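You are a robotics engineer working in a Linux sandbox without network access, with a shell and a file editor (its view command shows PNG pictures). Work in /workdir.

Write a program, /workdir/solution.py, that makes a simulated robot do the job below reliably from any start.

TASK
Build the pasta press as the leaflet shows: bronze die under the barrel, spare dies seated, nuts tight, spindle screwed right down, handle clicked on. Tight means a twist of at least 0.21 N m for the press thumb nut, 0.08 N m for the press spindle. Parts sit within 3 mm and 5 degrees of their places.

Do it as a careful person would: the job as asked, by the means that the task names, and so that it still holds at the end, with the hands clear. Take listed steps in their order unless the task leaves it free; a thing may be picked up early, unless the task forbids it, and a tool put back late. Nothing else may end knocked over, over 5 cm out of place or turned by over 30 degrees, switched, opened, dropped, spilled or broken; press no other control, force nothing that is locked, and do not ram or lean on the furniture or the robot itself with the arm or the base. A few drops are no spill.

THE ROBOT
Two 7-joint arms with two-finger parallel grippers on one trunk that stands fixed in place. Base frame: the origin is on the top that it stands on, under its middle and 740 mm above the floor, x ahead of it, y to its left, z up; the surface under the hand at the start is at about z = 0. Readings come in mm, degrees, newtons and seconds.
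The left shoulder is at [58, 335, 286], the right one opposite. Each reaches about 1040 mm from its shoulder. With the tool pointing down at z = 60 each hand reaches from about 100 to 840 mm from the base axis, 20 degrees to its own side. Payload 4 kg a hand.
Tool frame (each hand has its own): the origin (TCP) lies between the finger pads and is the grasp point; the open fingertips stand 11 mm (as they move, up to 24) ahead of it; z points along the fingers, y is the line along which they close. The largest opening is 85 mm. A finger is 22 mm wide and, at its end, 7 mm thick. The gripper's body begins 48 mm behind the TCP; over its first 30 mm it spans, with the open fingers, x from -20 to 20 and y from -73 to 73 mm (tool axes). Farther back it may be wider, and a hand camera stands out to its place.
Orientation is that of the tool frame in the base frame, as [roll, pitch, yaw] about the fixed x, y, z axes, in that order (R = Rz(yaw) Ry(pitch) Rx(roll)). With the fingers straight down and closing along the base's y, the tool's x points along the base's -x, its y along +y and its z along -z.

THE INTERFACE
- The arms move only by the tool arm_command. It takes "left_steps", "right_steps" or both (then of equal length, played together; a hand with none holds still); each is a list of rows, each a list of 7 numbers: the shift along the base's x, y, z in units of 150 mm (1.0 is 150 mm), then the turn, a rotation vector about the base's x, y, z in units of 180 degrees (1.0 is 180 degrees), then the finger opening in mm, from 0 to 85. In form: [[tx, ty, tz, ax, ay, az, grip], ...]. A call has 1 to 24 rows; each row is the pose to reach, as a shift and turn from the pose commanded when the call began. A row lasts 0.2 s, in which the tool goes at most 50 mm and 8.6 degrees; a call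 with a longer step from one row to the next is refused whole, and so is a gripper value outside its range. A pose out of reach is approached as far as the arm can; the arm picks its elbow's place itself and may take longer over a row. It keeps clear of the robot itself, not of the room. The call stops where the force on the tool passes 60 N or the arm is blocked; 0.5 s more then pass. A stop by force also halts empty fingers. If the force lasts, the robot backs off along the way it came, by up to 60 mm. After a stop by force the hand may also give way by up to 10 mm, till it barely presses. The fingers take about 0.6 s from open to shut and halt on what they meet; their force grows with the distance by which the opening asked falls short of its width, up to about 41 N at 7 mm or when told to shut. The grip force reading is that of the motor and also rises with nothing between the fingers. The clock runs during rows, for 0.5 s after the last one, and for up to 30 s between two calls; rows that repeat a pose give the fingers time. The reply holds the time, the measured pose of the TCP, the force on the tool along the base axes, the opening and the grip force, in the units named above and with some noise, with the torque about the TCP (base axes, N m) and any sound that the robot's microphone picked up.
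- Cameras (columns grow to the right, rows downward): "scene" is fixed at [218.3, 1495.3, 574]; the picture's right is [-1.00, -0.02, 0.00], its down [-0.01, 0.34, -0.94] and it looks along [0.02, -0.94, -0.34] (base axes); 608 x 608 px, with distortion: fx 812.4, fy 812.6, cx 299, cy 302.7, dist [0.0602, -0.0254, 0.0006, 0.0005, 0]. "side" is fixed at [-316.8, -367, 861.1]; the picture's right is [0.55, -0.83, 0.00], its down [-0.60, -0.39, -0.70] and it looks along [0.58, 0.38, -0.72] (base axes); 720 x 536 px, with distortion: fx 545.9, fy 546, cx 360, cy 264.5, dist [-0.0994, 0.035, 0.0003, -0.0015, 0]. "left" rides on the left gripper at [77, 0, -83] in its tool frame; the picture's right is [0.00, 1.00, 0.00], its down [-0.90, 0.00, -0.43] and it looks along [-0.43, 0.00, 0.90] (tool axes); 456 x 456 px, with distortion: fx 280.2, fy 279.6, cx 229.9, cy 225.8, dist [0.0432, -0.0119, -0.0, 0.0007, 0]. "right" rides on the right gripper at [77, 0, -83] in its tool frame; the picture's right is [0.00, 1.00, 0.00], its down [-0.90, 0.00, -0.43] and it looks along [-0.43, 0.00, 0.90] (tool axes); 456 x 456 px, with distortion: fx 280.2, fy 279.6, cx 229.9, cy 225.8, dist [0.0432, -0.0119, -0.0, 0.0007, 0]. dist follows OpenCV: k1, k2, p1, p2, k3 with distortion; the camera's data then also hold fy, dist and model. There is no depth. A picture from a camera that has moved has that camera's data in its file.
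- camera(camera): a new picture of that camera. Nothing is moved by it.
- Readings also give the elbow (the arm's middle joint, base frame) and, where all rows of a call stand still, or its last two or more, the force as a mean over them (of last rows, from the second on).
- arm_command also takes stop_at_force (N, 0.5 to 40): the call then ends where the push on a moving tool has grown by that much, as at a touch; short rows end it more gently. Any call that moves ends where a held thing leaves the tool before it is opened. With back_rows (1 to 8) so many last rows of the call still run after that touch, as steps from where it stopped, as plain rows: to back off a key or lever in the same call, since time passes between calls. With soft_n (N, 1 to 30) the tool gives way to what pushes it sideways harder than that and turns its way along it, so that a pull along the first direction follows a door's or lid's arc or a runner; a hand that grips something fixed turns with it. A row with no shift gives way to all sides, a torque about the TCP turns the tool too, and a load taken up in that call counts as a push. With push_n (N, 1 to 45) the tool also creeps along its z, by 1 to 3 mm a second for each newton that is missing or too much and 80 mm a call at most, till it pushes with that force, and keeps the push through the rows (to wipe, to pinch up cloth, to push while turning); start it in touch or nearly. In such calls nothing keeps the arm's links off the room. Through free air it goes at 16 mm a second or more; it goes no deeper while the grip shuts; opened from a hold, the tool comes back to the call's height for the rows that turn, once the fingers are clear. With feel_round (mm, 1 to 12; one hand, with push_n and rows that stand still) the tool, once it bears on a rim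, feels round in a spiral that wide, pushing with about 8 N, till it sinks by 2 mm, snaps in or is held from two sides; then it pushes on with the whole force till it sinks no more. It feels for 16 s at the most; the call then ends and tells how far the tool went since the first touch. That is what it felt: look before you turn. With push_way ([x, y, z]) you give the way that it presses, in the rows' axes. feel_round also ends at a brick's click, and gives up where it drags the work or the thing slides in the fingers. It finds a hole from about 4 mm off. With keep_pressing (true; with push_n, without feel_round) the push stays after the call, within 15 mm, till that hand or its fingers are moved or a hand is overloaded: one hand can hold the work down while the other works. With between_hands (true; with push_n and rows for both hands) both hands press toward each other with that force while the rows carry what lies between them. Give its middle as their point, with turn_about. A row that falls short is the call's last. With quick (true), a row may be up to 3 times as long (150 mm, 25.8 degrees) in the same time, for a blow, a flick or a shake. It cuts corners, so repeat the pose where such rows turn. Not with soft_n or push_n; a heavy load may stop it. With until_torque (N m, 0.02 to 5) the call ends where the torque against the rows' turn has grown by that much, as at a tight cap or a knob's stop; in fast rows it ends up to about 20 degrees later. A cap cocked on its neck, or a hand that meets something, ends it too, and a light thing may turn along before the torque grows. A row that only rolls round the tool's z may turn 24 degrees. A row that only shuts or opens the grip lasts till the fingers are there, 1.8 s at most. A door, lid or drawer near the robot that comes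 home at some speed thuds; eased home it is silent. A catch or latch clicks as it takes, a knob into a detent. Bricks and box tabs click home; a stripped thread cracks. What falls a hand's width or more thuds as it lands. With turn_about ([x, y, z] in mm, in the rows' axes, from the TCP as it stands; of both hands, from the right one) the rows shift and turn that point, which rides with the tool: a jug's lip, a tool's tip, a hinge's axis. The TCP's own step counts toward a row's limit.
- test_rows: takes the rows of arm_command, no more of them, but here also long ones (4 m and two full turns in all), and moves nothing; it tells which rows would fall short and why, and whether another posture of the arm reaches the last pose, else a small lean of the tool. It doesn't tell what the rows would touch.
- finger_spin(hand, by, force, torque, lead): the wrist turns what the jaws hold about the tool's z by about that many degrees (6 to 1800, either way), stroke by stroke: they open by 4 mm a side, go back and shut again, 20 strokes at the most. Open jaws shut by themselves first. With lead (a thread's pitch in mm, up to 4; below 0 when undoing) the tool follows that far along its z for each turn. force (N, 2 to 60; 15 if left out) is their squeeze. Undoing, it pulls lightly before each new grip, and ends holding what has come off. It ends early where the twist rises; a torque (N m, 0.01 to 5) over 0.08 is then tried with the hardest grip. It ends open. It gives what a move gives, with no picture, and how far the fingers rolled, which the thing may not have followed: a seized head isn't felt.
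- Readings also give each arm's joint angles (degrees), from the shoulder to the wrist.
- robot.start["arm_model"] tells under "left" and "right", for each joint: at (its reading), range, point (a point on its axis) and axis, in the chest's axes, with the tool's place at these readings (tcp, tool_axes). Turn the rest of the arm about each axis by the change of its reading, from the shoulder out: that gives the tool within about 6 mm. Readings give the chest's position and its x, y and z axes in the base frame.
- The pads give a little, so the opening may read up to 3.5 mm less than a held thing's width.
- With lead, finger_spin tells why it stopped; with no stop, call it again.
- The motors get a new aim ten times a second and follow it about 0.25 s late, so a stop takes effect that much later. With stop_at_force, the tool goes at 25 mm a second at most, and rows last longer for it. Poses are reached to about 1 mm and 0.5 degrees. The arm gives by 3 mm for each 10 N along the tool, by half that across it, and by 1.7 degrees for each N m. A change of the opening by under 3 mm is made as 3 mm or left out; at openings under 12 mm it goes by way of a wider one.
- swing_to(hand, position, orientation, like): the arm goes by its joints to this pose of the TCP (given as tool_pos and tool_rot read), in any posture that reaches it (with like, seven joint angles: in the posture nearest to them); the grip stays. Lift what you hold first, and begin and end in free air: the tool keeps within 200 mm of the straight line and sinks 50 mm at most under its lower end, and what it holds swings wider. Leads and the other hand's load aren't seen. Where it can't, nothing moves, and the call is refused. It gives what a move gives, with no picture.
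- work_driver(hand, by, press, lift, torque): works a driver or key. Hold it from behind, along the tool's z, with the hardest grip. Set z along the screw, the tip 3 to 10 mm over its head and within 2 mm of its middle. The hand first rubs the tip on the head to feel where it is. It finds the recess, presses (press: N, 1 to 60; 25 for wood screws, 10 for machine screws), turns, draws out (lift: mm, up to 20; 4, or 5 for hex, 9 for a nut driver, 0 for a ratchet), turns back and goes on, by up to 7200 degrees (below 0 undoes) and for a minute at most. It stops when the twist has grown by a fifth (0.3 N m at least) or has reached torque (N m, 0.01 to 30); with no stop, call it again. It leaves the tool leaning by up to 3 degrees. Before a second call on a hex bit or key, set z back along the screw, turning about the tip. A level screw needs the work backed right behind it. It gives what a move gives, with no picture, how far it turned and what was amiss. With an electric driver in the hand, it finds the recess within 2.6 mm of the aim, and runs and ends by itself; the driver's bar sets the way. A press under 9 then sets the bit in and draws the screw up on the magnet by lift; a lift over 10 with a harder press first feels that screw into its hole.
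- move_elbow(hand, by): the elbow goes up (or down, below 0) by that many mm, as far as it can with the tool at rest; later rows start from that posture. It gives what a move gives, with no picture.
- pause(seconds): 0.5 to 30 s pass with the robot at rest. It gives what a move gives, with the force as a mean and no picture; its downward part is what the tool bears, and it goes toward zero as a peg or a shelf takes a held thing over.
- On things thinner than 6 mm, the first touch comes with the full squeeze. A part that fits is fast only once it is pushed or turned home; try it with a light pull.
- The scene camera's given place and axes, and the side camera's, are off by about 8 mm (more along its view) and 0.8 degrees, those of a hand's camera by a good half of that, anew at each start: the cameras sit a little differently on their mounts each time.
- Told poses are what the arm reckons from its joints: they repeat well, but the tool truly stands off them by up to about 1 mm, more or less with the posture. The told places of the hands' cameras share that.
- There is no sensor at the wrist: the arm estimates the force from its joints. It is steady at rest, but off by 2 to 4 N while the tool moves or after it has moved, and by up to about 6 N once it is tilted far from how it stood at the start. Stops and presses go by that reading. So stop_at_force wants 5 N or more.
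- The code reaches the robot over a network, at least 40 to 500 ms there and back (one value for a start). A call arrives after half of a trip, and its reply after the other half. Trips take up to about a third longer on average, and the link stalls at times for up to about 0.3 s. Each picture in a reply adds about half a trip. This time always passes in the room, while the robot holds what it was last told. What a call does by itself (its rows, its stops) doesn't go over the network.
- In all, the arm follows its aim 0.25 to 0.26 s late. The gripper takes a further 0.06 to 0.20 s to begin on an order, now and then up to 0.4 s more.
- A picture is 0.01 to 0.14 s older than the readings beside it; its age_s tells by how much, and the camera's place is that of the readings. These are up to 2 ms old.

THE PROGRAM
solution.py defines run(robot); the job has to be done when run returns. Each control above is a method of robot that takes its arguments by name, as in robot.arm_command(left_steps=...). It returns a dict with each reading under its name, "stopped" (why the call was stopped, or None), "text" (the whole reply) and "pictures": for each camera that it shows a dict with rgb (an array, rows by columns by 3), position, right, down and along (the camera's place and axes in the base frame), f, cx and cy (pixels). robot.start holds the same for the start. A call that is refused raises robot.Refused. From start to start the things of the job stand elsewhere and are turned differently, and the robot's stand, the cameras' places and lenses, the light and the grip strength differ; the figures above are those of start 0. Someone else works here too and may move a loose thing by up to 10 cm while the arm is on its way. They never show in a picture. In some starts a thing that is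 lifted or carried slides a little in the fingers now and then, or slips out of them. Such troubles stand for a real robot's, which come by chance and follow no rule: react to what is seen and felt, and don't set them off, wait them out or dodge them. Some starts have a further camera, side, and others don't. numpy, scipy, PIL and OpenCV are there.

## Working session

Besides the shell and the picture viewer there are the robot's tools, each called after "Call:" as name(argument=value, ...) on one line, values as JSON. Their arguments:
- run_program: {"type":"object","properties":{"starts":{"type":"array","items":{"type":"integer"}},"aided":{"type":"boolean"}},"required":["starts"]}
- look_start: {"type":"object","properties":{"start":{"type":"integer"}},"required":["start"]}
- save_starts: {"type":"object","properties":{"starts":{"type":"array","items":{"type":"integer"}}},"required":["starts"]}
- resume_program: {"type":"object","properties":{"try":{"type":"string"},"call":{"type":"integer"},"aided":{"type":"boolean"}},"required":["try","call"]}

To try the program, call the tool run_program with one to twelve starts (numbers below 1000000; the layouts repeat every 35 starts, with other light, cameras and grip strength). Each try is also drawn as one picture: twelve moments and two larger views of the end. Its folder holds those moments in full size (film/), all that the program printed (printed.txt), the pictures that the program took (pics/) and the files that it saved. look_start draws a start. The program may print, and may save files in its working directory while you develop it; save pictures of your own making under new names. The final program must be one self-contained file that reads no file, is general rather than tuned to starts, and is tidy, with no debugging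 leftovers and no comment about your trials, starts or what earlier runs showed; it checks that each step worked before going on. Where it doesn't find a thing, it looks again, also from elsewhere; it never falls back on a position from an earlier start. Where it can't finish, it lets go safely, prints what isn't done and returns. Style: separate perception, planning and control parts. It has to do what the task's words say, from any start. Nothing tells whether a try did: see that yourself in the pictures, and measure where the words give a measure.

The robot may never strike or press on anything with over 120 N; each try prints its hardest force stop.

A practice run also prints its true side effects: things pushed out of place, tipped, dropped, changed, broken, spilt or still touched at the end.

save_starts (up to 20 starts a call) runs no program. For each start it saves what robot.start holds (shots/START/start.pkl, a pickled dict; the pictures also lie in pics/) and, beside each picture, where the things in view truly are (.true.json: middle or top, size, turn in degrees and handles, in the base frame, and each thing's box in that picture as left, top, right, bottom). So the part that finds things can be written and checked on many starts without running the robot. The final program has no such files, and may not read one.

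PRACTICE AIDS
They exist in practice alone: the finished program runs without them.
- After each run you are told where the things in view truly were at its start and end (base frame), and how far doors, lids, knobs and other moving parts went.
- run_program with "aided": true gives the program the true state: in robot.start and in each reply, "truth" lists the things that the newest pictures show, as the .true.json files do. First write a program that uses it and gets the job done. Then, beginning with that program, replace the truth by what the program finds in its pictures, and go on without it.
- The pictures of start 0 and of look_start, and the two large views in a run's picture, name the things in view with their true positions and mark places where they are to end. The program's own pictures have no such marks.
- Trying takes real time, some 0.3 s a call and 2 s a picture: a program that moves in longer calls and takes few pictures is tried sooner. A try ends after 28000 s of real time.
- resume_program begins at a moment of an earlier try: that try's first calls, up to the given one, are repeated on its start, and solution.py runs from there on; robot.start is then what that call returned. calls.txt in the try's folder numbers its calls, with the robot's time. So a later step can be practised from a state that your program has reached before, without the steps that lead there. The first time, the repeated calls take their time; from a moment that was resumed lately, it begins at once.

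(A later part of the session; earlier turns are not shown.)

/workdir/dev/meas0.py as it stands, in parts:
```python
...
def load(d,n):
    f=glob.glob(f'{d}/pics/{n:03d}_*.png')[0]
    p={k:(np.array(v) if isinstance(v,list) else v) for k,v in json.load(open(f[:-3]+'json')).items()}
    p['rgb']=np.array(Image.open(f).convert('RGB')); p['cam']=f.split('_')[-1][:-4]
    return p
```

```bash
cd /workdir; cat src/00* 2>/dev/null; cat src/10_geometry.py src/20_models.py
```

```text
import itertools

import cv2
import numpy as np
from scipy import ndimage, spatial
from scipy.spatial.transform import Rotation


# ======================================================================================
# Geometry.  Lengths are in mm, angles in degrees, poses are 4 x 4 matrices.
# ======================================================================================

X, Y, Z = np.eye(3)


def shift(x=0.0, y=0.0, z=0.0):
    pose = np.eye(4)
    pose[:3, 3] = x, y, z
    return pose


def turn(vector):
    """The pose that turns about the origin by a rotation vector."""
    pose = np.eye(4)
    pose[:3, :3] = cv2.Rodrigues(np.radians(np.asarray(vector, float)))[0]
    return pose


def turn_of(pose):
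    return Rotation.from_matrix(pose[:3, :3]).as_rotvec(degrees=True)


def planar(x, y, z=0.0, yaw=0.0):
    return shift(x, y, z) @ turn(Z * yaw)


def inverse(pose):
    result = np.eye(4)
    result[:3, :3] = pose[:3, :3].T
    result[:3, 3] = -pose[:3, :3].T @ pose[:3, 3]
    return result


def carry(pose, points):
    return np.asarray(points, float) @ pose[:3, :3].T + pose[:3, 3]


def moved(pose, offset):
    return shift(*offset) @ pose


def raised(pose, height):
    return shift(z=height) @ pose


def turned_about(pose, vector, point):
    return shift(*point) @ turn(vector) @ shift(*-np.asarray(point)) @ pose


def unit(vector):
    return vector / np.maximum(np.linalg.norm(vector, axis=-1, keepdims=True), 1e-9)


def wrap(angle):
    return (angle + 180.0) % 360.0 - 180.0


def heading(vector):
    return float(np.degrees(np.arctan2(vector[1], vector[0])))


def yaw_of(pose):
    return heading(pose[:3, 0])


def swing_between(start, end):
    """The shortest rotation vector that takes one direction into another."""
    axis = np.cross(start, end)
    return unit(axis) * np.degrees(np.arctan2(np.linalg.norm(axis), start @ end))


def distance(a, b):
    return float(np.linalg.norm(a[:3, 3] - b[:3, 3]))


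def angle_between(a, b):
    cosine = (np.sum(a[:3, :3] * b[:3, :3]) - 1) / 2
    return float(np.degrees(np.arccos(np.clip(cosine, -1, 1))))


POINTING_DOWN = np.diag([1.0, -1.0, -1.0, 1.0])


def tool_pose(position, yaw, lean=0.0):
    """The tool pointing down with its camera toward `yaw`, leaning toward the camera's side."""
    return planar(*position, yaw) @ turn(Y * lean) @ POINTING_DOWN


def yaw_and_swing(pose):
    """A tool's orientation as a yaw that follows a swing away from pointing down."""
    swing = swing_between(-Z, pose[:3, 2])
    yaw = yaw_of(turn(-swing) @ pose)
    return yaw, turn(-Z * yaw)[:3, :3] @ swing


class Solid:
    """A box or a cylinder (along its own z), given by its half sizes and its pose."""

    def __init__(self, round_, half, pose):
        self.round = round_
        self.half = np.array(half, float)
        self.pose = pose
        self.from_body = inverse(pose)

    def distance(self, points):
        """Signed distance of points, given in the body's frame."""
        local = carry(self.from_body, points)
        if self.round:
            over = np.stack([np.hypot(local[..., 0], local[..., 1]) - self.half[0],
                             np.abs(local[..., 2]) - self.half[2]], axis=-1)
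        else:
            over = np.abs(local) - self.half
        return np.linalg.norm(np.maximum(over, 0), axis=-1) + np.minimum(over.max(axis=-1), 0)

    def hides(self, eye, points, grow):
        """Which points lie behind the solid, grown by so much, as seen from the eye."""
        eye = carry(self.from_body, eye)
        ray = carry(self.from_body, points) - eye
        ray[np.abs(ray) < 1e-9] = 1e-9
        half = self.half + grow
        one, other = (-half - eye) / ray, (half - eye) / ray
        enter, leave = np.minimum(one, other), np.maximum(one, other)
        if self.round:
            a = ray[:, 0] ** 2 + ray[:, 1] ** 2
            b = ray[:, :2] @ eye[:2]
            root = np.sqrt(np.maximum(b * b - a * (eye[:2] @ eye[:2] - half[0] ** 2), 0))
            enter[:, 0] = enter[:, 1] = (-b - root) / a
            leave[:, 0] = leave[:, 1] = (-b + root) / a
        return np.maximum(enter.max(axis=1), 0) < np.minimum(leave.min(axis=1), 1)

    def surface(self, spacing):
        """Points spread over the surface, in the body's frame."""
        x, y, z = (np.linspace(-h, h, int(np.ceil(2 * h / spacing)) + 1) for h in self.half)
        grid = np.stack(np.meshgrid(x, y, z), axis=-1).reshape(-1, 3)
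        grid = grid[(np.abs(grid) > self.half - 1e-6).any(axis=1)]
        if self.round:
            square = np.abs(grid[:, :2]).max(axis=1, keepdims=True)
            grid[:, :2] = unit(grid[:, :2]) * square
        return carry(self.pose, grid)


def box(xs, ys, zs):
    low, high = np.array([xs, ys, zs], float).T
    return Solid(False, np.abs(high - low) / 2, shift(*(low + high) / 2))


def cylinder(radius, low, high, frame=np.eye(4)):
    return Solid(True, (radius, radius, (high - low) / 2), frame @ shift(z=(low + high) / 2))


def ring(radius, z, frame=np.eye(4)):
    """A circular edge as points and tangents."""
    angle = np.linspace(0, 2 * np.pi, int(np.clip(3 * radius, 20, 56)), endpoint=False)
    radial = np.stack([np.cos(angle), np.sin(angle), 0 * angle], axis=1)
    return carry(frame, radius * radial + z * Z), np.cross(Z, radial) @ frame[:3, :3].T


def line(start, end, spacing=4.0):
    """A straight edge as points and tangents."""
    start, end = np.array(start, float), np.array(end, float)
    count = max(2, int(np.linalg.norm(end - start) / spacing))
    along = (np.arange(count)[:, None] + 0.5) / count
    return start + along * (end - start), np.tile(unit(end - start), (count, 1))


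def joined(edges):
    return tuple(np.concatenate(parts) for parts in zip(*edges))


def rectangle(half_x, half_y, z, corner=1.5):
    """The straight stretches of a level rectangle's sides."""
    x, y = half_x - corner, half_y - corner
    return joined([line((-x, s * half_y, z), (x, s * half_y, z)) for s in (-1, 1)]
                  + [line((s * half_x, -y, z), (s * half_x, y, z)) for s in (-1, 1)])


class Shape:
    """Solids that fill a thing and the edges by which it shows in a picture."""

    def __init__(self, solids, edges=None):
        self.solids = solids
        self.edges = joined(edges) if edges else (np.zeros((0, 3)), np.zeros((0, 3)))
        self.points = np.concatenate([solid.surface(7.0) for solid in solids])
        self.hull = self.points[spatial.ConvexHull(self.points).vertices]
        self.low, self.high = self.points.min(axis=0), self.points.max(axis=0)
        self.middle = (self.low + self.high) / 2
        self.radius = float(np.linalg.norm(self.points - self.middle, axis=1).max())

    def distance(self, points):
        return np.min([solid.distance(points) for solid in self.solids], axis=0)

    def hides(self, eye, points, grow=0.0):
        return np.any([solid.hides(eye, points, grow) for solid in self.solids], axis=0)

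    def contour(self, eye):
        """The fixed edges and the flanks of the cylinders, as seen from the eye."""
        edges = [self.edges]
        for solid in self.solids:
            radius, _, half = solid.half
            local = carry(solid.from_body, eye)
            away = np.hypot(local[0], local[1])
            if solid.round and half > 3 and away > 1.5 * radius:
                for side in (-1, 1):
                    angle = np.arctan2(local[1], local[0]) + side * np.arccos(radius / away)
                    foot = radius * np.array([np.cos(angle), np.sin(angle), 0])
                    edges.append(line(*carry(solid.pose, [foot - (half - 1) * Z,
                                                          foot + (half - 1) * Z]), spacing=2.5))
        return joined(edges)


class Body:
    """A shape at a pose."""

    def __init__(self, shape, pose):
        self.shape = shape
        self.pose = pose

    @property
    def middle(self):
        return carry(self.pose, self.shape.middle)

    @property
    def points(self):
        return carry(self.pose, self.shape.points)

    def distance(self, points):
        return self.shape.distance(carry(inverse(self.pose), points))

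    def hides(self, eye, points, grow=0.0):
        rays, offset = unit(points - eye), self.middle - eye
        near = offset @ offset - (rays @ offset) ** 2 < (self.shape.radius + abs(grow)) ** 2
        hidden = np.zeros(len(points), bool)
        if near.any():
            back = inverse(self.pose)
            hidden[near] = self.shape.hides(carry(back, eye), carry(back, points[near]), grow)
        return hidden


# ======================================================================================
# What the kit, its surroundings and the hand look like
# ======================================================================================

SLAB = 14.0                     # top of the base's slab
ROD_TOP = 220.0
ROD_X, ROD_Y = 72.0, 25.0       # the rods in the base's frame; the press's axis lies between
SEAT_X, SEAT_Y = 49.0, -42.0    # the seats of the spare dies
ALONG_X = turn(Y * 90)


def turned_part(steps, bores=()):
    """A round part of (radius, low, high) steps; bores are (radius, z) mouths in its faces."""
    edges = [ring(radius, z) for radius, low, high in steps for z in (low, high)]
    return Shape([cylinder(*step) for step in steps], edges + [ring(*bore) for bore in bores])


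def cross_piece(half_width, solids, edges):
    holes = [ring(4.7, z, shift(side * ROD_X)) for side in (-1, 1) for z in (0, 12)]
    return Shape([box((-88, 88), (-half_width, half_width), (0, 12))] + solids,
                 [rectangle(88, half_width, z) for z in (0, 12)] + holes + edges)


def base_shape():
    rods = [cylinder(4, SLAB, ROD_TOP, shift(side * ROD_X, ROD_Y)) for side in (-1, 1)]
    return Shape([box((-102, 102), (-69, 69), (0, SLAB))] + rods,
                 [rectangle(102, 69, z, corner=5) for z in (0, SLAB)])


def dish_shape():
    corners = [cylinder(8, 0, 24, shift(45 * a, 20 * b)) for a in (-1, 1) for b in (-1, 1)]
    return Shape([box((-45, 45), (-28, 28), (0, 24)), box((-53, 53), (-20, 20), (0, 24))] + corners,
                 [rectangle(53, 28, 24, corner=8)])


def handle_shape():
    axis = shift(z=20) @ ALONG_X
    arms = [cylinder(radius, *sorted((side * inner, side * outer)), axis) for side in (-1, 1)
            for radius, inner, outer in ((6.9, 13, 33), (7.5, 33, 53), (8.1, 53, 74), (6, 74, 79))]
    ends = [ring(4.5, side * 79, axis) for side in (-1, 1)]
    return Shape([cylinder(14, 0, 30)] + arms, [ring(14, 30), ring(14, 0)] + ends)


def rack_shape():
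    """The wooden rack, from the middle between its two outer pegs toward the spindle's cup."""
    pegs = [cylinder(4, 10, 36, shift(x)) for x in (-137.5, -82.5, -27.5, 27.5)]
    return Shape([box((-165, 112), (-27, 27), (0, 10)), cylinder(15, 10, 40, shift(84.5))] + pegs)


DIE = turned_part([(20, 0, 15)])
SHAPES = {
    "base": base_shape(),
    "white die": DIE,
    "red die": DIE,
    "bronze die": DIE,
    "dish": dish_shape(),
    "short column": turned_part([(10, 0, 62)], [(5.2, 0), (5.2, 62)]),
    "long column": turned_part([(8, 0, 100)], [(5.2, 0), (5.2, 100)]),
    "die plate": cross_piece(28, [], [ring(20.6, 12)]),
    "barrel": turned_part([(27, 0, 8), (23, 8, 64)], [(19, 64), (20.6, 0)]),
    "piston": turned_part([(18, 0, 15), (9, 15, 75)]),
    "bridge": cross_piece(18, [cylinder(15, 12, 22)], [ring(15, 22), ring(15, 12)]),
    "nut": turned_part([(8, 0, 5), (14, 5, 15)], [(4, 15), (4, 0)]),
    "spindle": turned_part([(7, 0, 66), (14, 66, 84), (5.5, 84, 96)]),
    "handle": handle_shape(),
    "rack": rack_shape(),
}


class Part(Body):
    def __init__(self, kind, pose):
        super().__init__(SHAPES[kind], pose)
        self.kind = kind
        self.fitted = False

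    @property
    def upright(self):
        return self.pose[2, 2] > 0.9


def fingertip(opening):
    """How far the fingertips stand ahead of the TCP; they swing on 57 mm links."""
    return 24.2 - 57.15 + np.sqrt(57.15 ** 2 - (opening / 2 - 6) ** 2)


def strut(start, end, half_across, half_thick):
    """A bar between two points that lie in the tool's x-z or y-z plane."""
    start, end = np.array(start, float), np.array(end, float)
    pose = shift(*(start + end) / 2) @ turn(swing_between(Z, unit(end - start)))
    half = (half_across, half_thick) if start[0] == end[0] else (half_thick, half_across)
    return Solid(False, (*half, np.linalg.norm(end - start) / 2), pose)


def finger_solids(opening):
    half, tip, solids = opening / 2, fingertip(opening), []
    for side in (-1, 1):
        def span(inner, outer):
            return side * (half + inner), side * (half + outer)
        solids += [box((-11, 11), span(0, 7), (tip - 38, tip)),
                   box((-8, 8), span(7, 14), (tip - 44, tip - 6)),
                   box((-14, 14), span(2, 33), (tip - 56, tip - 41)),
                   strut((0, side * (half + 7), tip - 40), (0, side * 12.7, -82), 19.5, 7),
                   strut((0, side * (half + 26), tip - 48),
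                         (0, side * (58 + 0.1 * opening), -64 - 0.33 * opening), 9, 8)]
    return solids + [box((-16, 16), (-28, 28), (-62, -48)), box((-16, 16), (-44, 44), (-100, -62))]


def hand_shape(opening, cache={}):
    """The gripper, wrist and camera in the tool's frame."""
    opening = round(opening)
    if opening not in cache:
        cache[opening] = Shape(finger_solids(opening) + [
            cylinder(39, -150, -100), cylinder(42, -260, -150),
            box((-58, -31), (-17, 17), (-123, -82)),
            Solid(False, (14, 14, 14), shift(82, 0, -99.5) @ turn(Y * -25.4)),
            strut((36, 0, -123), (72, 0, -106), 6, 5),
            box((30, 87), (-34, 34), (-172, -140)), box((30, 76), (-47, 47), (-172, -140))])
    return cache[opening]


def finger_shape(opening):
    """What the hand's own camera sees of it, with the edges of the pads."""
    half, tip, edges = opening / 2, fingertip(opening), []
    for side in (-1, 1):
        for y in (side * half, side * (half + 7)):
            edges += [line((x, y, tip - 36), (x, y, tip - 5), 1.5) for x in (-11, 11)]
            edges.append(line((-7, y, tip), (7, y, tip), 1.5))
    return Shape(finger_solids(opening), edges)
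```

```bash
cd /workdir; cat src/30_camera.py src/60_control.py
```

```text
# ======================================================================================
# Perception: pictures, and fitting shapes to their edges
# ======================================================================================

class Mount:
    """How a hand's camera truly sits, as a correction of its told pose."""

    def __init__(self):
        self.correction = np.eye(4)


class View:
    """One picture of a hand camera, with the hand that stands in its foreground."""

    def __init__(self, picture, mount, hand):
        axes = np.array([picture["right"], picture["down"], picture["along"]], float).T
        self.told = shift(*picture["position"])
        self.told[:3, :3] = Rotation.from_matrix(axes).as_matrix()
        self.mount = mount
        self.hand = hand
        self.image = cv2.GaussianBlur(picture["rgb"].astype(np.float32), (0, 0), 0.7)
        self.size = np.array(self.image.shape[1::-1])
        self.lens = np.array([[picture["f"], 0, picture["cx"]],
                              [0, picture.get("fy", picture["f"]), picture["cy"]], [0, 0, 1]])
        self.distortion = np.array(picture.get("dist", np.zeros(5)), float)

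    @property
    def pose(self):
        return self.told @ self.mount.correction

    @property
    def eye(self):
        return self.pose[:3, 3]

    def project(self, points):
        local = carry(inverse(self.pose), points)
        depth = np.maximum(local[..., 2], 1e-3)
        x, y = (np.clip(local[..., i] / depth, -1.5, 1.5) for i in (0, 1))
        k1, k2, p1, p2, k3 = self.distortion
        r2 = x * x + y * y
        gain = 1 + r2 * (k1 + r2 * (k2 + r2 * k3))
        bent = np.stack([x * gain + 2 * p1 * x * y + p2 * (r2 + 2 * x * x),
                         y * gain + 2 * p2 * x * y + p1 * (r2 + 2 * y * y)], axis=-1)
        return bent * np.diag(self.lens)[:2] + self.lens[:2, 2]

    def rays(self, pixels):
        flat = cv2.undistortPoints(np.asarray(pixels, float).reshape(-1, 1, 2),
                                   self.lens, self.distortion)[:, 0]
        return unit(np.c_[flat, np.ones(len(flat))] @ self.pose[:3, :3].T)

    def on_level(self, pixels, height):
        rays = self.rays(pixels)
        return self.eye + rays * (height - self.eye[2]) / np.minimum(rays[:, 2:], -1e-3)

    def inside(self, pixels, margin=2.0):
        return ((pixels > margin) & (pixels < self.size - 1 - margin)).all(axis=-1)

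    def colours(self, pixels, image=None):
        pixels = np.asarray(pixels, np.float32)
        grid = pixels.reshape(len(pixels), -1, 2)
        found = cv2.remap(self.image if image is None else image, grid, None,
                          cv2.INTER_LINEAR, borderMode=cv2.BORDER_REPLICATE)
        return found.reshape(pixels.shape[:-1] + found.shape[2:])

    def shows(self, points, others=()):
        """Which points are in the picture, hidden neither by the hand nor by other bodies."""
        shown = self.inside(self.project(points), 5.0) & ~self.hand.hides(self.eye, points, 1.0)
        for other in others:
            shown &= ~other.hides(self.eye, points, 0.5)
        return shown


class Contour:
    """The edge points of a body that a view should show, with their normals in the picture."""

    def __init__(self, body, view, others=()):
        eye = view.eye
        local, tangents = body.shape.contour(carry(inverse(body.pose), eye))
        points = carry(body.pose, local)
        rays = unit(points - eye)
        across = np.cross(rays, tangents @ body.pose[:3, :3].T)
        keep = (np.linalg.norm(across, axis=1) > 0.2) & ~body.hides(eye, points - 0.3 * rays, -0.1)
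        across = unit(across) * np.linalg.norm(points - eye, axis=1)[:, None] / view.lens[0, 0]

        def covered(pixels):
            return body.hides(eye, points + pixels * across + 300 * rays)

        one, other = covered(0.5), covered(-0.5)
        outer = one != other
        keep &= outer | (covered(2.5) & covered(-2.5))
        self.unhidden = int(keep.sum())
        keep &= view.shows(points, others)
        across[one] *= -1
        self.body, self.view = body, view
        self.local, self.outer = local[keep], outer[keep]
        points, across = points[keep], across[keep]
        along = view.project(points + 0.2 * tangents[keep] @ body.pose[:3, :3].T) - view.project(points)
        normals = unit(along[:, ::-1] * [1, -1])
        outward = np.sum(normals * (view.project(points + across) - view.project(points)), axis=1)
        self.normals = normals * np.where(outward < 0, -1, 1)[:, None]

    def __len__(self):
        return len(self.local)

    @property
    def pixels(self):
        return self.view.project(carry(self.body.pose, self.local))

    def match(self, reach):
        """Find the picture's edge within so many pixels of each point."""
        steps = np.arange(-reach - 1.5, reach + 1.51, 0.5)
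        pixels = self.pixels
        samples = pixels[:, None] + steps[:, None] * self.normals[:, None]
        along = self.normals[:, None, ::-1] * [1, -1]
        profile = sum(self.view.colours(samples + s * along) for s in (-1, 0, 1)) / 3
        slope = np.linalg.norm(profile[:, 2:] - profile[:, :-2], axis=-1)
        steps = steps[2:-2]
        before, here, after = slope[:, :-2], slope[:, 1:-1], slope[:, 2:]
        merit = here * (here >= before) * (here > after) * np.exp(-0.5 * (steps / reach) ** 2)
        rows, best = np.arange(len(pixels)), merit.argmax(axis=1)
        before, here, after = before[rows, best], here[rows, best], after[rows, best]
        bend = np.maximum(2 * here - before - after, 1e-6)
        offsets = steps[best] + 0.25 * np.clip((after - before) / bend, -1, 1)
        self.targets = pixels + offsets[:, None] * self.normals
        contrast = here / (profile[rows, best + 2].mean(axis=-1) + 25)
        self.weights = np.clip((contrast - 0.04) / 0.12, 0, 1) * (merit[rows, best] > 0)

    def misses(self):
        """How far each point lies from the edge that was found for it, in pixels."""
        return np.sum((self.targets - self.pixels) * self.normals, axis=1)

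    def slopes(self):
        """The points, and how a shift of each moves it along its normal."""
        points = carry(self.body.pose, self.local)
        pixels = self.view.project(points)
        moves = [self.view.project(points + 0.1 * axis) - pixels for axis in np.eye(3)]
        return points, np.stack([np.sum(m * self.normals, axis=1) for m in moves], axis=1) * 10


def twist_pose(twist):
    return shift(*twist[:3]) @ turn(twist[3:])


def fit(freedoms, views, others=(), reaches=(4, 3, 2, 1.5), mounts=()):
    """Move bodies, and camera mounts if given, till their contours lie on the pictures' edges.

    `freedoms` maps each body to the rows (shift, turn about its middle) along which it may
    move; a row's length is how far it may be expected to.  Returns the last contours.
    """
    starts = dict(zip(freedoms, np.cumsum([0] + [len(rows) for rows in freedoms.values()])))
    count = sum(len(rows) for rows in freedoms.values())
    starts.update({mount: count + 6 * i for i, mount in enumerate(mounts)})
    count += 6 * len(mounts)
    mount_rows = np.diag([4.0, 4.0, 4.0, 0.5, 0.5, 0.5])
    total, contours = np.zeros(count), []
    for reach in reaches:
        contours = [Contour(body, view, [o for o in others if o is not body])
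                    for body in freedoms for view in views]
        contours = [contour for contour in contours if len(contour)]
        for contour in contours:
            contour.match(reach)
        for _ in range(3):
            normal, right = np.eye(count), -total
            for contour in contours:
                body, view, misses = contour.body, contour.view, contour.misses()
                points, slopes = contour.slopes()
                rows = np.zeros((len(points), count))
                turning = np.radians(np.cross(points - body.middle, slopes))
                rows[:, starts[body]:starts[body] + len(freedoms[body])] = \
                    np.c_[slopes, turning] @ freedoms[body].T
                if view.mount in starts:
                    axes = view.pose[:3, :3]
                    turning = np.radians(np.cross(points - view.eye, slopes))
                    rows[:, starts[view.mount]:starts[view.mount] + 6] = \
                        -np.c_[slopes @ axes, turning @ axes] @ mount_rows
                weights = contour.weights / (1 + (misses / (0.3 * reach)) ** 2) ** 2
                normal += (rows.T * weights) @ rows
                right = right + (rows.T * weights) @ misses
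            step = np.linalg.solve(normal, right)
            total = total + step
            for body, rows in freedoms.items():
                twist = step[starts[body]:starts[body] + len(rows)] @ rows
                body.pose = moved(turned_about(body.pose, twist[3:], body.middle), twist[:3])
            for mount in mounts:
                twist = step[starts[mount]:starts[mount] + 6] @ mount_rows
                mount.correction = mount.correction @ twist_pose(twist)
    return contours


def agreement(contours):
    """The share of contour points that lie on a clear edge."""
    count = sum(len(contour) for contour in contours)
    hits = sum(np.sum(contour.weights * np.exp(-0.5 * (contour.misses() / 0.8) ** 2))
               for contour in contours)
    return float(hits / max(count, 20))


ON_LEVEL = np.diag([5.0, 5.0, 0, 0, 0, 0])[:2]
ON_LEVEL_TURNING = np.diag([5.0, 5.0, 0, 0, 0, 5.0])[[0, 1, 5]]


# ======================================================================================
# Control: the arms
# ======================================================================================

class Trouble(Exception):
    """A step that did not work out."""


def pose_from_reading(position, angles):
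    pose = shift(*position)
    pose[:3, :3] = Rotation.from_euler("xyz", angles, degrees=True).as_matrix()
    return pose


def floats(values):
    return [float(value) for value in values]


class Link:
    """The robot, with its newest readings."""

    def __init__(self, robot):
        self.robot = robot
        self.readings = dict(robot.start)
        self.Refused = robot.Refused

    def call(self, control, **arguments):
        reply = getattr(self.robot, control)(**arguments)
        self.readings.update(reply)
        return reply


class Arm:
    """One arm: its readings, its commanded pose (`aim`) and the moves that it can make."""

    def __init__(self, link, name):
        self.link, self.name = link, name
        start = link.robot.start
        chest = shift(*start["chest position"])
        chest[:3, :3] = Rotation.from_matrix(np.array(start["chest axes"]).T).as_matrix()
        self.kinematics = Kinematics(start["arm_model"][name], chest)
        self.aim = self.pose
        self.opening = min(85.0, self.gap)
        self.mount = Mount()
        self.camera = inverse(self.pose) @ self.look().told
        self.part = None        # what the fingers hold,
        self.hold = None        # and its pose in the tool's frame

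    def reading(self, name):
        return np.array(self.link.readings[f"{self.name}_{name}"], float)

    @property
    def pose(self):
        return pose_from_reading(self.reading("tool_pos"), self.reading("tool_rot"))

    @property
    def joints(self):
        return self.reading("joint angles")

    @property
    def gap(self):
        return float(self.reading("finger_gap"))

    @property
    def force(self):
        return self.reading("ft_force")

    def look(self):
        picture = self.link.call("camera", camera=self.name)["pictures"][self.name]
        return View(picture, self.mount, Body(finger_shape(self.gap), self.pose))

    def rows(self, poses):
        return [floats([*(pose[:3, 3] - self.aim[:3, 3]) / 150,
                        *turn_of(pose @ inverse(self.aim)) / 180, self.opening]) for pose in poses]

    def run(self, poses, **options):
        """Go through poses, a row each; the last reply tells whether that was stopped."""
        for first in range(0, len(poses), 24):
            batch = poses[first:first + 24]
            reply = self.link.call("arm_command", **{f"{self.name}_steps": self.rows(batch)}, **options)
            self.aim = batch[-1]
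            if reply["stopped"] or distance(self.aim, self.pose) > 8 or "push_n" in options:
                self.aim = self.pose
            if reply["stopped"]:
                break
        return reply

    def move(self, goal, step=30.0, rest=0, **options):
        return self.run(straight(self.aim, goal, step, 7.5) + [goal] * rest, **options)

    def grip(self, opening):
        self.opening = float(np.clip(opening, 0, 85))
        return self.run([self.aim])

    def swing(self, joints, goal=None):
        """Go by the joints to a posture; False if the arm refuses to."""
        goal = self.kinematics.forward(joints)[0][0] if goal is None else goal
        angles = Rotation.from_matrix(goal[:3, :3]).as_euler("xyz", degrees=True)
        try:
            reply = self.link.call("swing_to", hand=self.name, position=floats(goal[:3, 3]),
                                   orientation=floats(angles), like=floats(joints))
        except self.link.Refused:
            return False
        self.aim = goal if distance(goal, self.pose) < 3 else self.pose
        if reply["stopped"]:
            raise Trouble(f"the {self.name} arm was stopped on its way: {reply['stopped']}")
        return True
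```

```bash
cd /workdir; cat src/50_planning.py; cat dev/lay2.py dev/sheet.py
```

```text
# ======================================================================================
# Planning: arm postures, clearances and routes
# ======================================================================================

class Kinematics:
    """One arm's chain.  Postures keep joint 3 near zero, so the elbow stands upright."""

    def __init__(self, model, chest):
        self.at = np.array(model["at"], float)
        self.range = np.array(model["range"], float)
        self.points = carry(chest, model["point"])
        self.axes = unit(np.array(model["axis"], float)) @ chest[:3, :3].T
        tool = shift(*model["tcp"])
        tool[:3, :3] = Rotation.from_matrix(np.array(model["tool_axes"]).T).as_matrix()
        self.tool = chest @ tool
        self.shoulder = self.points[1]
        self.upper = np.linalg.norm(self.points[3] - self.points[1])
        self.fore = np.linalg.norm(self.points[5] - self.points[3])
        self.wrist = carry(inverse(self.tool), self.points[5])

    def forward(self, joints):
        """Tool poses, joint points and joint axes for rows of joint angles."""
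        joints = np.atleast_2d(joints)
        pose = np.tile(np.eye(4), (len(joints), 1, 1))
        points, axes = np.zeros((2, len(joints), 7, 3))
        for i, (point, axis) in enumerate(zip(self.points, self.axes)):
            points[:, i] = pose[:, :3, :3] @ point + pose[:, :3, 3]
            axes[:, i] = pose[:, :3, :3] @ axis
            angle = np.radians(joints[:, i] - self.at[i])[:, None, None]
            skew = np.cross(np.eye(3), axis)
            step = np.tile(np.eye(4), (len(joints), 1, 1))
            step[:, :3, :3] += np.sin(angle) * skew + (1 - np.cos(angle)) * (skew @ skew)
            step[:, :3, 3] = point - step[:, :3, :3] @ point
            pose = pose @ step
        return pose @ self.tool, points, axes

    def refine(self, joints, poses, free, rounds):
        """Damped least squares on the free joints; also tells which poses were reached."""
        joints = np.array(joints, float)
        for _ in range(rounds + 1):
            tools, points, axes = self.forward(joints)
            turns = Rotation.from_matrix(poses[:, :3, :3] @ tools[:, :3, :3].transpose(0, 2, 1))
            error = np.c_[(poses[:, :3, 3] - tools[:, :3, 3]) / 1000, turns.as_rotvec()]
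            slope = np.concatenate([np.cross(axes, tools[:, None, :3, 3] - points) / 1000, axes],
                                   axis=2) * np.array(free)[:, None]
            normal = slope.transpose(0, 2, 1) @ slope + 1e-5 * np.eye(6)
            step = (slope @ np.linalg.solve(normal, error[..., None]))[..., 0]
            joints += np.degrees(np.clip(step, -0.4, 0.4))
        return joints, np.linalg.norm(error * [1, 1, 1, 0.2, 0.2, 0.2], axis=1) < 1e-3

    def postures(self, poses, twist=0.0):
        """Joint angles for tool poses, with joint 3 at `twist`; NaN where out of reach."""
        poses = np.array(poses)
        arm = poses[:, :3, :3] @ self.wrist + poses[:, :3, 3] - self.shoulder
        length = np.linalg.norm(arm, axis=1)
        bend = np.arccos(np.clip((length ** 2 - self.upper ** 2 - self.fore ** 2)
                                 / (2 * self.upper * self.fore), -0.9, 0.995))
        lead = np.arctan2(self.fore * np.sin(bend), self.upper + self.fore * np.cos(bend))
        joints = np.zeros((len(poses), 7))
        joints[:, 0] = np.degrees(np.arctan2(arm[:, 1], arm[:, 0])) * np.sign(self.axes[0, 2])
        joints[:, 1] = np.degrees(np.arccos(arm[:, 2] / length) - lead)
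        joints[:, 2] = twist
        joints[:, 3] = np.degrees(bend)
        tools, _, axes = self.forward(joints)
        pitch = unit(np.cross(np.cross(axes[:, 4], axes[:, 5]), axes[:, 4]))
        frame = np.stack([np.cross(pitch, axes[:, 4]), pitch, axes[:, 4]], axis=2)
        left = frame.transpose(0, 2, 1) @ poses[:, :3, :3] @ tools[:, :3, :3].transpose(0, 2, 1) @ frame
        roll = np.degrees(np.arctan2(left[:, 1, 2], left[:, 0, 2]))
        flip = np.abs(roll) > 120
        joints[:, 4] = wrap(roll + 180 * flip)
        joints[:, 5] = np.degrees(np.arccos(np.clip(left[:, 2, 2], -1, 1))) * np.where(flip, -1, 1)
        spin = np.degrees(np.arctan2(left[:, 2, 1], -left[:, 2, 0])) + 180 * flip
        joints[:, 6] = spin * np.sign(np.sum(axes[:, 4] * axes[:, 6], axis=1))
        joints, reached = self.refine(joints, poses, [1, 1, 0, 1, 1, 1, 1], 7)
        joints = wrap(joints)
        joints[~(reached & self.allows(joints))] = np.nan
        return joints

    def follow(self, joints, poses):
        """The postures through which the arm goes from `joints` along poses; None if it can't."""
        path = []
        for pose in poses:
            (joints,), (reached,) = self.refine([joints], pose[None], np.ones(7), 2)
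            if not (reached and self.allows(joints, 0.5)):
                return None
            path.append(joints)

    def allows(self, joints, share=1.0):
        margin = share * np.array([8, 5, 8, 4, 8, 4, 8])
        margin_low = margin + share * np.array([0, 0, 0, 12, 0, 0, 0])
        return ((joints > self.range[:, 0] + margin_low) & (joints < self.range[:, 1] - margin)).all(axis=-1)

    def limbs(self, joints):
        """Tool poses, and the middles of balls that fill the upper arm, forearm and wrist."""
        tools, points, _ = self.forward(joints)
        corners = points[:, [1, 3, 5, 6]]
        balls = [corners[:, i] + share * (corners[:, i + 1] - corners[:, i])
                 for i, shares in enumerate([(0.4, 0.6, 0.8), (0, 0.2, 0.4, 0.6, 0.8), (0, 0.3)])
                 for share in shares]
        return tools, np.stack(balls, axis=1)


LIMB_RADIUS = 50.0
WINDOW_FRAME = 22.0     # how far the window's frame stands out from the right wall


def straight(start, end, step=12.0, angle=5.0):
    """Poses on the straight way from one pose to another, without the first."""
    count = int(max(1, np.ceil(distance(start, end) / step), np.ceil(angle_between(start, end) / angle)))
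    vector, offset = turn_of(end @ inverse(start)), end[:3, 3] - start[:3, 3]
    return [moved(turned_about(start, vector * i / count, start[:3, 3]), offset * i / count)
            for i in range(1, count + 1)]


class Obstacles:
    """Everything that one arm has to keep clear of, as points and as bounding planes."""

    def __init__(self, scene, fixed_points, without=()):
        things = [body.points for body in scene.bodies if body not in without]
        self.cloud = np.concatenate(things + [fixed_points])
        self.tall = self.cloud[self.cloud[:, 2] > 90]
        self.right_wall, self.far_wall = scene.right_wall, scene.far_wall

    def clearance(self, shape, pose, enough):
        """The gap between a shape and the nearest obstacle, counted up to `enough`."""
        middle = carry(pose, shape.middle)
        near = self.cloud[np.sum((self.cloud - middle) ** 2, axis=1) < (shape.radius + enough) ** 2]
        near = carry(inverse(pose), near)
        near = near[((near > shape.low - enough) & (near < shape.high + enough)).all(axis=1)]
        gap = shape.distance(near).min() if len(near) else enough
        hull = carry(pose, shape.hull)
        return min(gap, enough, hull[:, 1].min() - self.right_wall, self.far_wall - hull[:, 0].max())

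    def limb_clearance(self, balls):
        balls = balls.reshape(-1, 3)
        wall = self.right_wall + WINDOW_FRAME * (balls[:, 0] < 320)
        gap = min((balls[:, 1] - wall).min(), self.far_wall - balls[:, 0].max(), balls[:, 2].min())
        return min(gap, spatial.distance.cdist(balls, self.tall).min()) - LIMB_RADIUS


class Router:
    """Finds ways for one arm, with its hand and load, among obstacles."""

    def __init__(self, kinematics, obstacles, opening, load=None):
        self.kinematics, self.obstacles = kinematics, obstacles
        self.shapes = [(hand_shape(opening), np.eye(4))] + ([load] if load else [])

    def clearance(self, tool, enough):
        return min(self.obstacles.clearance(shape, tool @ grip, enough) for shape, grip in self.shapes)

    def height(self, tool):
        return min(carry(tool @ grip, shape.hull)[:, 2].min() for shape, grip in self.shapes)

    def free(self, start, end, margin):
        """Whether a swing between two postures is clear; near its ends less room will do."""
        ends = self.kinematics.forward([start, end])[0]
        count = 2 + int(max(np.abs(end - start).max() / 4, distance(*ends) / 15))
        tools, balls = self.kinematics.limbs(np.linspace(start, end, count))
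        chord = unit(ends[1, :3, 3] - ends[0, :3, 3])
        stray = np.linalg.norm(np.cross(tools[:, :3, 3] - ends[0, :3, 3], chord), axis=1)
        if stray.max() > 150 or tools[:, 2, 3].min() < ends[:, 2, 3].min() - 35:
            return False
        end_gaps = [self.obstacles.limb_clearance(balls[i]) for i in (0, -1)]
        if self.obstacles.limb_clearance(balls) < min(15.0, min(end_gaps) - 2):
            return False
        end_gaps = [min(self.clearance(end, margin), self.height(end)) for end in ends]
        for i in np.argsort(np.abs(np.arange(count) - count / 2)):
            need = min([margin] + [gap - 1.5 + 0.15 * distance(tools[i], end)
                                   for gap, end in zip(end_gaps, ends)])
            if self.height(tools[i]) < need or self.clearance(tools[i], margin) < need:
                return False
        return True

    def lifted(self, joints, height):
        """The posture with the tool raised to a height, and drawn in or out if it has to be."""
        tool = self.kinematics.forward(joints)[0][0]
        if tool[2, 3] > height - 20:
            return joints
        outward = unit((tool[:3, 3] - self.kinematics.shoulder) * [1, 1, 0])
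        options = self.kinematics.postures(
            [moved(tool, outward * out + Z * (height - tool[2, 3])) for out in (0, -50, 60, -110, 130)])
        for option in options:
            if np.abs(option - joints).max() < 100 and \
                    self.obstacles.limb_clearance(self.kinematics.limbs(option)[1]) > 15:
                return option
        return None

    def route(self, start, goal, margin=20.0):
        """Postures to swing through from start to goal, or None."""
        known = {}

        def clear(way):
            for a, b in zip(way, way[1:]):
                key = a.tobytes() + b.tobytes()
                if key not in known:
                    known[key] = a is b or self.free(a, b, margin)
                if not known[key]:
                    return False
            return True

        def ways():
            yield [start, goal]
            for height in (200, 290, 370, 450):
                a, b = self.lifted(start, height), self.lifted(goal, height)
                c = self.lifted((start + goal) / 2, height)
                for way in ([a], [b], [c], [a, b], [a, c, b]):
                    if all(posture is not None for posture in way):
                        yield [start] + way + [goal]
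            random = np.random.default_rng(0)
            for _ in range(60):
                a, b = (self.lifted(end, random.uniform(150, 450)) for end in (start, goal))
                c = (start + goal) / 2 + random.normal(0, [20, 15, 0, 20, 25, 20, 50])
                if a is not None and b is not None and self.kinematics.allows(c):
                    yield [start, a, c, b, goal]

        for way in ways():
            if clear(way):
                return [b for a, b in zip(way, way[1:]) if a is not b]
        return None
import json,glob,pickle,sys
import numpy as np
def truth(s):
    T={}
    for f in glob.glob(f'/workdir/shots/{s}/pics/*.true.json'):
        for t in json.load(open(f))['things']:
            T[(t['name'],tuple(t['centre']))]=t
    return [T[k] for k in sorted(T)]
if __name__=='__main__':
    names={}
    for s in range(35):
        T=truth(s)
        for t in T: names.setdefault(t['name'],[]).append(t)
        f=lambda n:[ (int(t['centre'][0]),int(t['centre'][1]),int(t['centre'][2]),int(t['yaw']),t['tilt']) for t in T if t['name']==n]
        print(s,len(T),'base',f('pasta press base'),'spin',f('press spindle'),'short',[a[2::2] for a in f('short press column')],'long',[a[2::2] for a in f('long press column')])
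    for n,L in names.items():
        c=np.array([t['centre'] for t in L]); print(n,len(L),c.min(0),c.max(0),set(tuple(t['size']) for t in L),set(t['tilt'] for t in L))
import sys
from PIL import Image,ImageDraw
def sheet(items,n,out,size=456,crop=None):
    W=Image.new('RGB',(size*n,size*((len(items)+n-1)//n)))
    for i,(im,t) in enumerate(items):
        if isinstance(im,str): im=Image.open(im)
        elif not isinstance(im,Image.Image): im=Image.fromarray(im)
        if crop: im=im.crop(crop)
        im=im.convert('RGB').resize((size,size),Image.LANCZOS); ImageDraw.Draw(im).text((4,4),t,fill=(255,255,0))
        W.paste(im,((i%n)*size,(i//n)*size))
    W.save(out)
if __name__=='__main__':
    import glob
    d=sys.argv[1]; n=int(sys.argv[2]); size=int(sys.argv[3])
    sheet([(glob.glob(f'{d}/pics/{int(a):03d}_*.png')[0],a) for a in sys.argv[4:]],n,'view/a.png',size)
```

View /workdir/start0/pics/000_side.png

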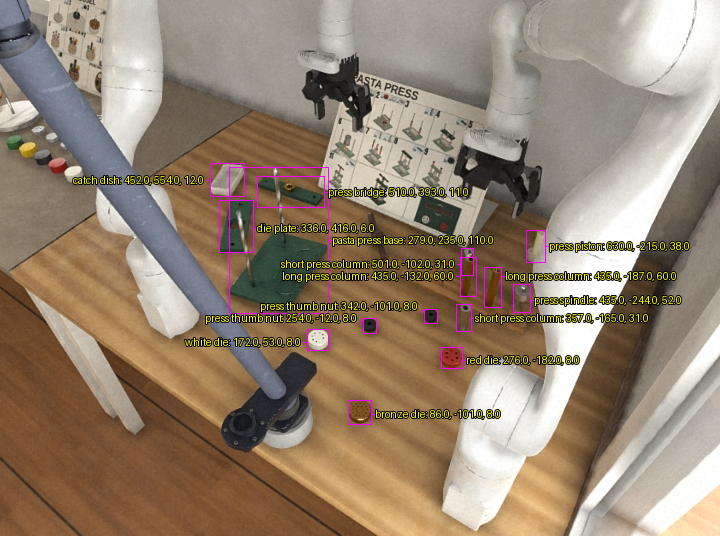

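View /workdir/start0/pics/000_scene.png

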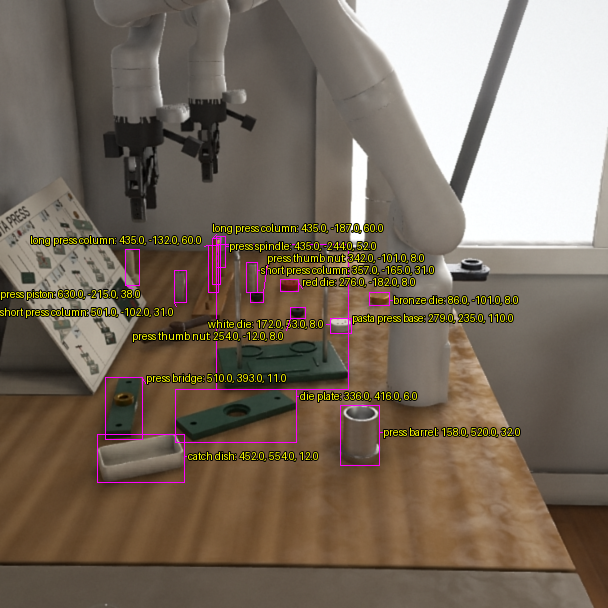

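```bash
cd /workdir; ls shots/1 shots/1/pics; ls view; cat dev/mosaic.py; cat shots/1/pics/000_scene.true.json | head -60; python3 - <<'E'
import pickle
s=pickle.load(open('shots/1/start.pkl','rb'))
print(s.keys()); print({k:{a:b for a,b in v.items() if a!='rgb'} for k,v in s['pictures'].items()})
E
```

```text
shots/1:
pics
start.pkl

shots/1/pics:
000_left.json
000_left.png
000_left.true.json
000_right.json
000_right.png
000_right.true.json
000_scene.json
000_scene.png
000_scene.true.json
000_side.json
000_side.png
000_side.true.json
a.png
b.png
m.png
m1.png
m2.png
import pickle,sys,numpy as np,cv2
from PIL import Image
cam=sys.argv[1]; ss=[int(a) for a in sys.argv[3:]]
ims=[]
for s in ss:
    d=pickle.load(open(f'shots/{s}/start.pkl','rb'))
    im=d['pictures'][cam]['rgb'].copy()
    cv2.putText(im,str(s),(5,25),0,0.9,(255,0,0),2)
    ims.append(im)
n=int(sys.argv[2])
while len(ims)%n: ims.append(np.zeros_like(ims[0]))
H=max(i.shape[0] for i in ims);W=max(i.shape[1] for i in ims)
ims=[np.pad(i,((0,H-i.shape[0]),(0,W-i.shape[1]),(0,0))) for i in ims]
Image.fromarray(np.vstack([np.hstack(ims[i:i+n]) for i in range(0,len(ims),n)])).save('view/m.png')
{"time_s": 0.0, "things": [{"name": "pasta press base", "centre": [303.0, 150.0, 110.0], "size": [204.0, 138.0, 220.0], "yaw": -1.0, "tilt": 0, "foot_top_z": [0.0, 220.0], "box": [269, 174, 428, 355]}, {"name": "catch dish", "centre": [484.0, 466.0, 12.0], "size": [106.0, 56.0, 24.0], "yaw": 102.0, "tilt": 0, "foot_top_z": [0.0, 24.0], "box": [92, 393, 167, 470]}, {"name": "white die", "centre": [78.0, 46.0, 8.0], "size": [40.0, 40.0, 15.0], "yaw": 103.0, "tilt": 0, "foot_top_z": [0.0, 15.0], "box": [498, 295, 508, 313]}, {"name": "red die", "centre": [296.0, -208.0, 8.0], "size": [40.0, 40.0, 15.0], "yaw": 170.0, "tilt": 0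, "foot_top_z": [0.0, 15.0], "box": [379, 226, 400, 240]}, {"name": "short press column", "centre": [248.0, 52.0, 31.0], "size": [20.0, 19.0, 62.0], "yaw": -101.0, "tilt": 0, "foot_top_z": [0.0, 62.0], "box": [391, 259, 400, 297]}, {"name": "long press column", "centre": [495.0, -149.0, 60.0], "size": [16.0, 15.0, 100.0], "yaw": -90.0, "tilt": 0, "foot_top_z": [10.0, 110.0], "box": [274, 181, 284, 235]}, {"name": "short press column", "centre": [199.0, 32.0, 31.0], "size": [20.0, 19.0, 62.0], "yaw": -17.0, "tilt": 0, "foot_top_z": [0.0, 62.0], "box": [424, 257, 440, 299]}, {"name": "long press column", "centre": [496.0, -204.0, 60.0], "size": [16.0, 15.0, 100.0], "yaw": -90.0, "tilt": 0, "foot_top_z": [10.0, 110.0], "box": [282, 173, 291, 226]}, {"name": "die plate", "centre": [301.0, 480.0, 6.0], "size": [176.0, 56.0, 12.0], "yaw": -104.0, "tilt": 0, "foot_top_z": [0.0, 12.0], "box": [219, 411, 353, 542]}, {"name": "bronze die", "centre": [189.0, -118.0, 8.0], "size": [40.0, 40.0, 15.0], "yaw": 158.0, "tilt": 0, "foot_top_z": [0.0, 15.0], "box": [432, 248, 457, 265]}, {"name": "press barrel", "centre": [183.0, 466.0, 32.0], "size": [54.0, 53.0, 64.0], "yaw": -107.0, "tilt": 0, "foot_top_z": [0.0, 64.0], "box": [382, 418, 439, 504]}, {"name": "press piston", "centre": [369.0, -199.0, 38.0], "size": [36.0, 36.0, 75.0], "yaw": 130.0, "tilt": 0, "foot_top_z": [0.0, 75.0], "box": [341, 196, 360, 239]}, {"name": "press bridge", "centre": [410.0, 318.0, 11.0], "size": [176.0, 36.0, 22.0], "yaw": -9.0, "tilt": 0, "foot_top_z": [0.0, 22.0], "box": [174, 347, 311, 399]}, {"name": "press thumb nut", "centre": [414.0, 30.0, 8.0], "size": [28.0, 27.0, 15.0], "yaw": -68.0, "tilt": 0, "foot_top_z": [0.0, 15.0], "box": [288, 270, 305, 283]}, {"name": "press thumb nut", "centre": [356.0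, -36.0, 8.0], "size": [28.0, 27.0, 15.0], "yaw": -98.0, "tilt": 0, "foot_top_z": [0.0, 15.0], "box": [331, 258, 348, 271]}, {"name": "press spindle", "centre": [341.0, -327.0, 12.0], "size": [28.0, 28.0, 96.0], "yaw": 30.0, "tilt": 84, "foot_top_z": [-13.0, 37.0], "box": [365, 196, 385, 222]}]}dict_keys(['stopped', 'text', 'time_s', 'left_tool_pos', 'left_tool_rot', 'left_ft_force', 'left_wrist_torque', 'left_finger_gap', 'left_finger_force', 'left_joint angles', 'left_elbow', 'right_tool_pos', 'right_tool_rot', 'right_ft_force', 'right_wrist_torque', 'right_finger_gap', 'right_finger_force', 'right_joint angles', 'right_elbow', 'chest position', 'chest axes', 'pictures', 'arm_model'])
{'scene': {'position': array([ 149.4, 1000.9,  471.2]), 'right': array([-0.9695, -0.2453,  0.    ]), 'down': array([-0.1096,  0.4331, -0.8947]), 'along': array([ 0.2194, -0.8673, -0.4468]), 'f': 675.6, 'cx': 299.0, 'cy': 302.7, 'fy': 675.8, 'dist': array([ 0.0602, -0.0254,  0.0006,  0.0005,  0.    ]), 'model': 'radial', 'age_s': 0.035}, 'right': {'position': array([ 345.9, -179.8,  339.3]), 'right': array([ 8.e-04,  1.e+00, -2.e-04]), 'down': array([ 9.021e-01, -6.000e-04,  4.316e-01]), 'along': array([ 4.316e-01, -5.000e-04, -9.021e-01]), 'f': 280.2, 'cx': 229.9, 'cy': 225.8, 'fy': 279.6, 'dist': array([ 0.0432, -0.0119, -0.    ,  0.0007,  0.    ]), 'model': 'radial', 'age_s': 0.022}, 'left': {'position': array([359.1, 145.4, 423.7]), 'right': array([ 9.e-04,  1.e+00, -5.e-04]), 'down': array([ 9.024e-01, -6.000e-04,  4.309e-01]), 'along': array([ 4.309e-01, -9.000e-04, -9.024e-01]), 'f': 280.2, 'cx': 229.9, 'cy': 225.8, 'fy': 279.6, 'dist': array([ 0.0432, -0.0119, -0.    ,  0.0007,  0.    ]), 'model': 'radial', 'age_s': 0.042}, 'side': {'position': array([662.7, 707.6, 791. ]), 'right':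 array([-0.8317,  0.5552,  0.    ]), 'down': array([ 0.4128,  0.6184, -0.6688]), 'along': array([-0.3713, -0.5562, -0.7435]), 'f': 478.4, 'cx': 360.0, 'cy': 264.5, 'fy': 478.5, 'dist': array([-0.0994,  0.035 ,  0.0003, -0.0015,  0.    ]), 'model': 'radial', 'age_s': 0.044}}
```

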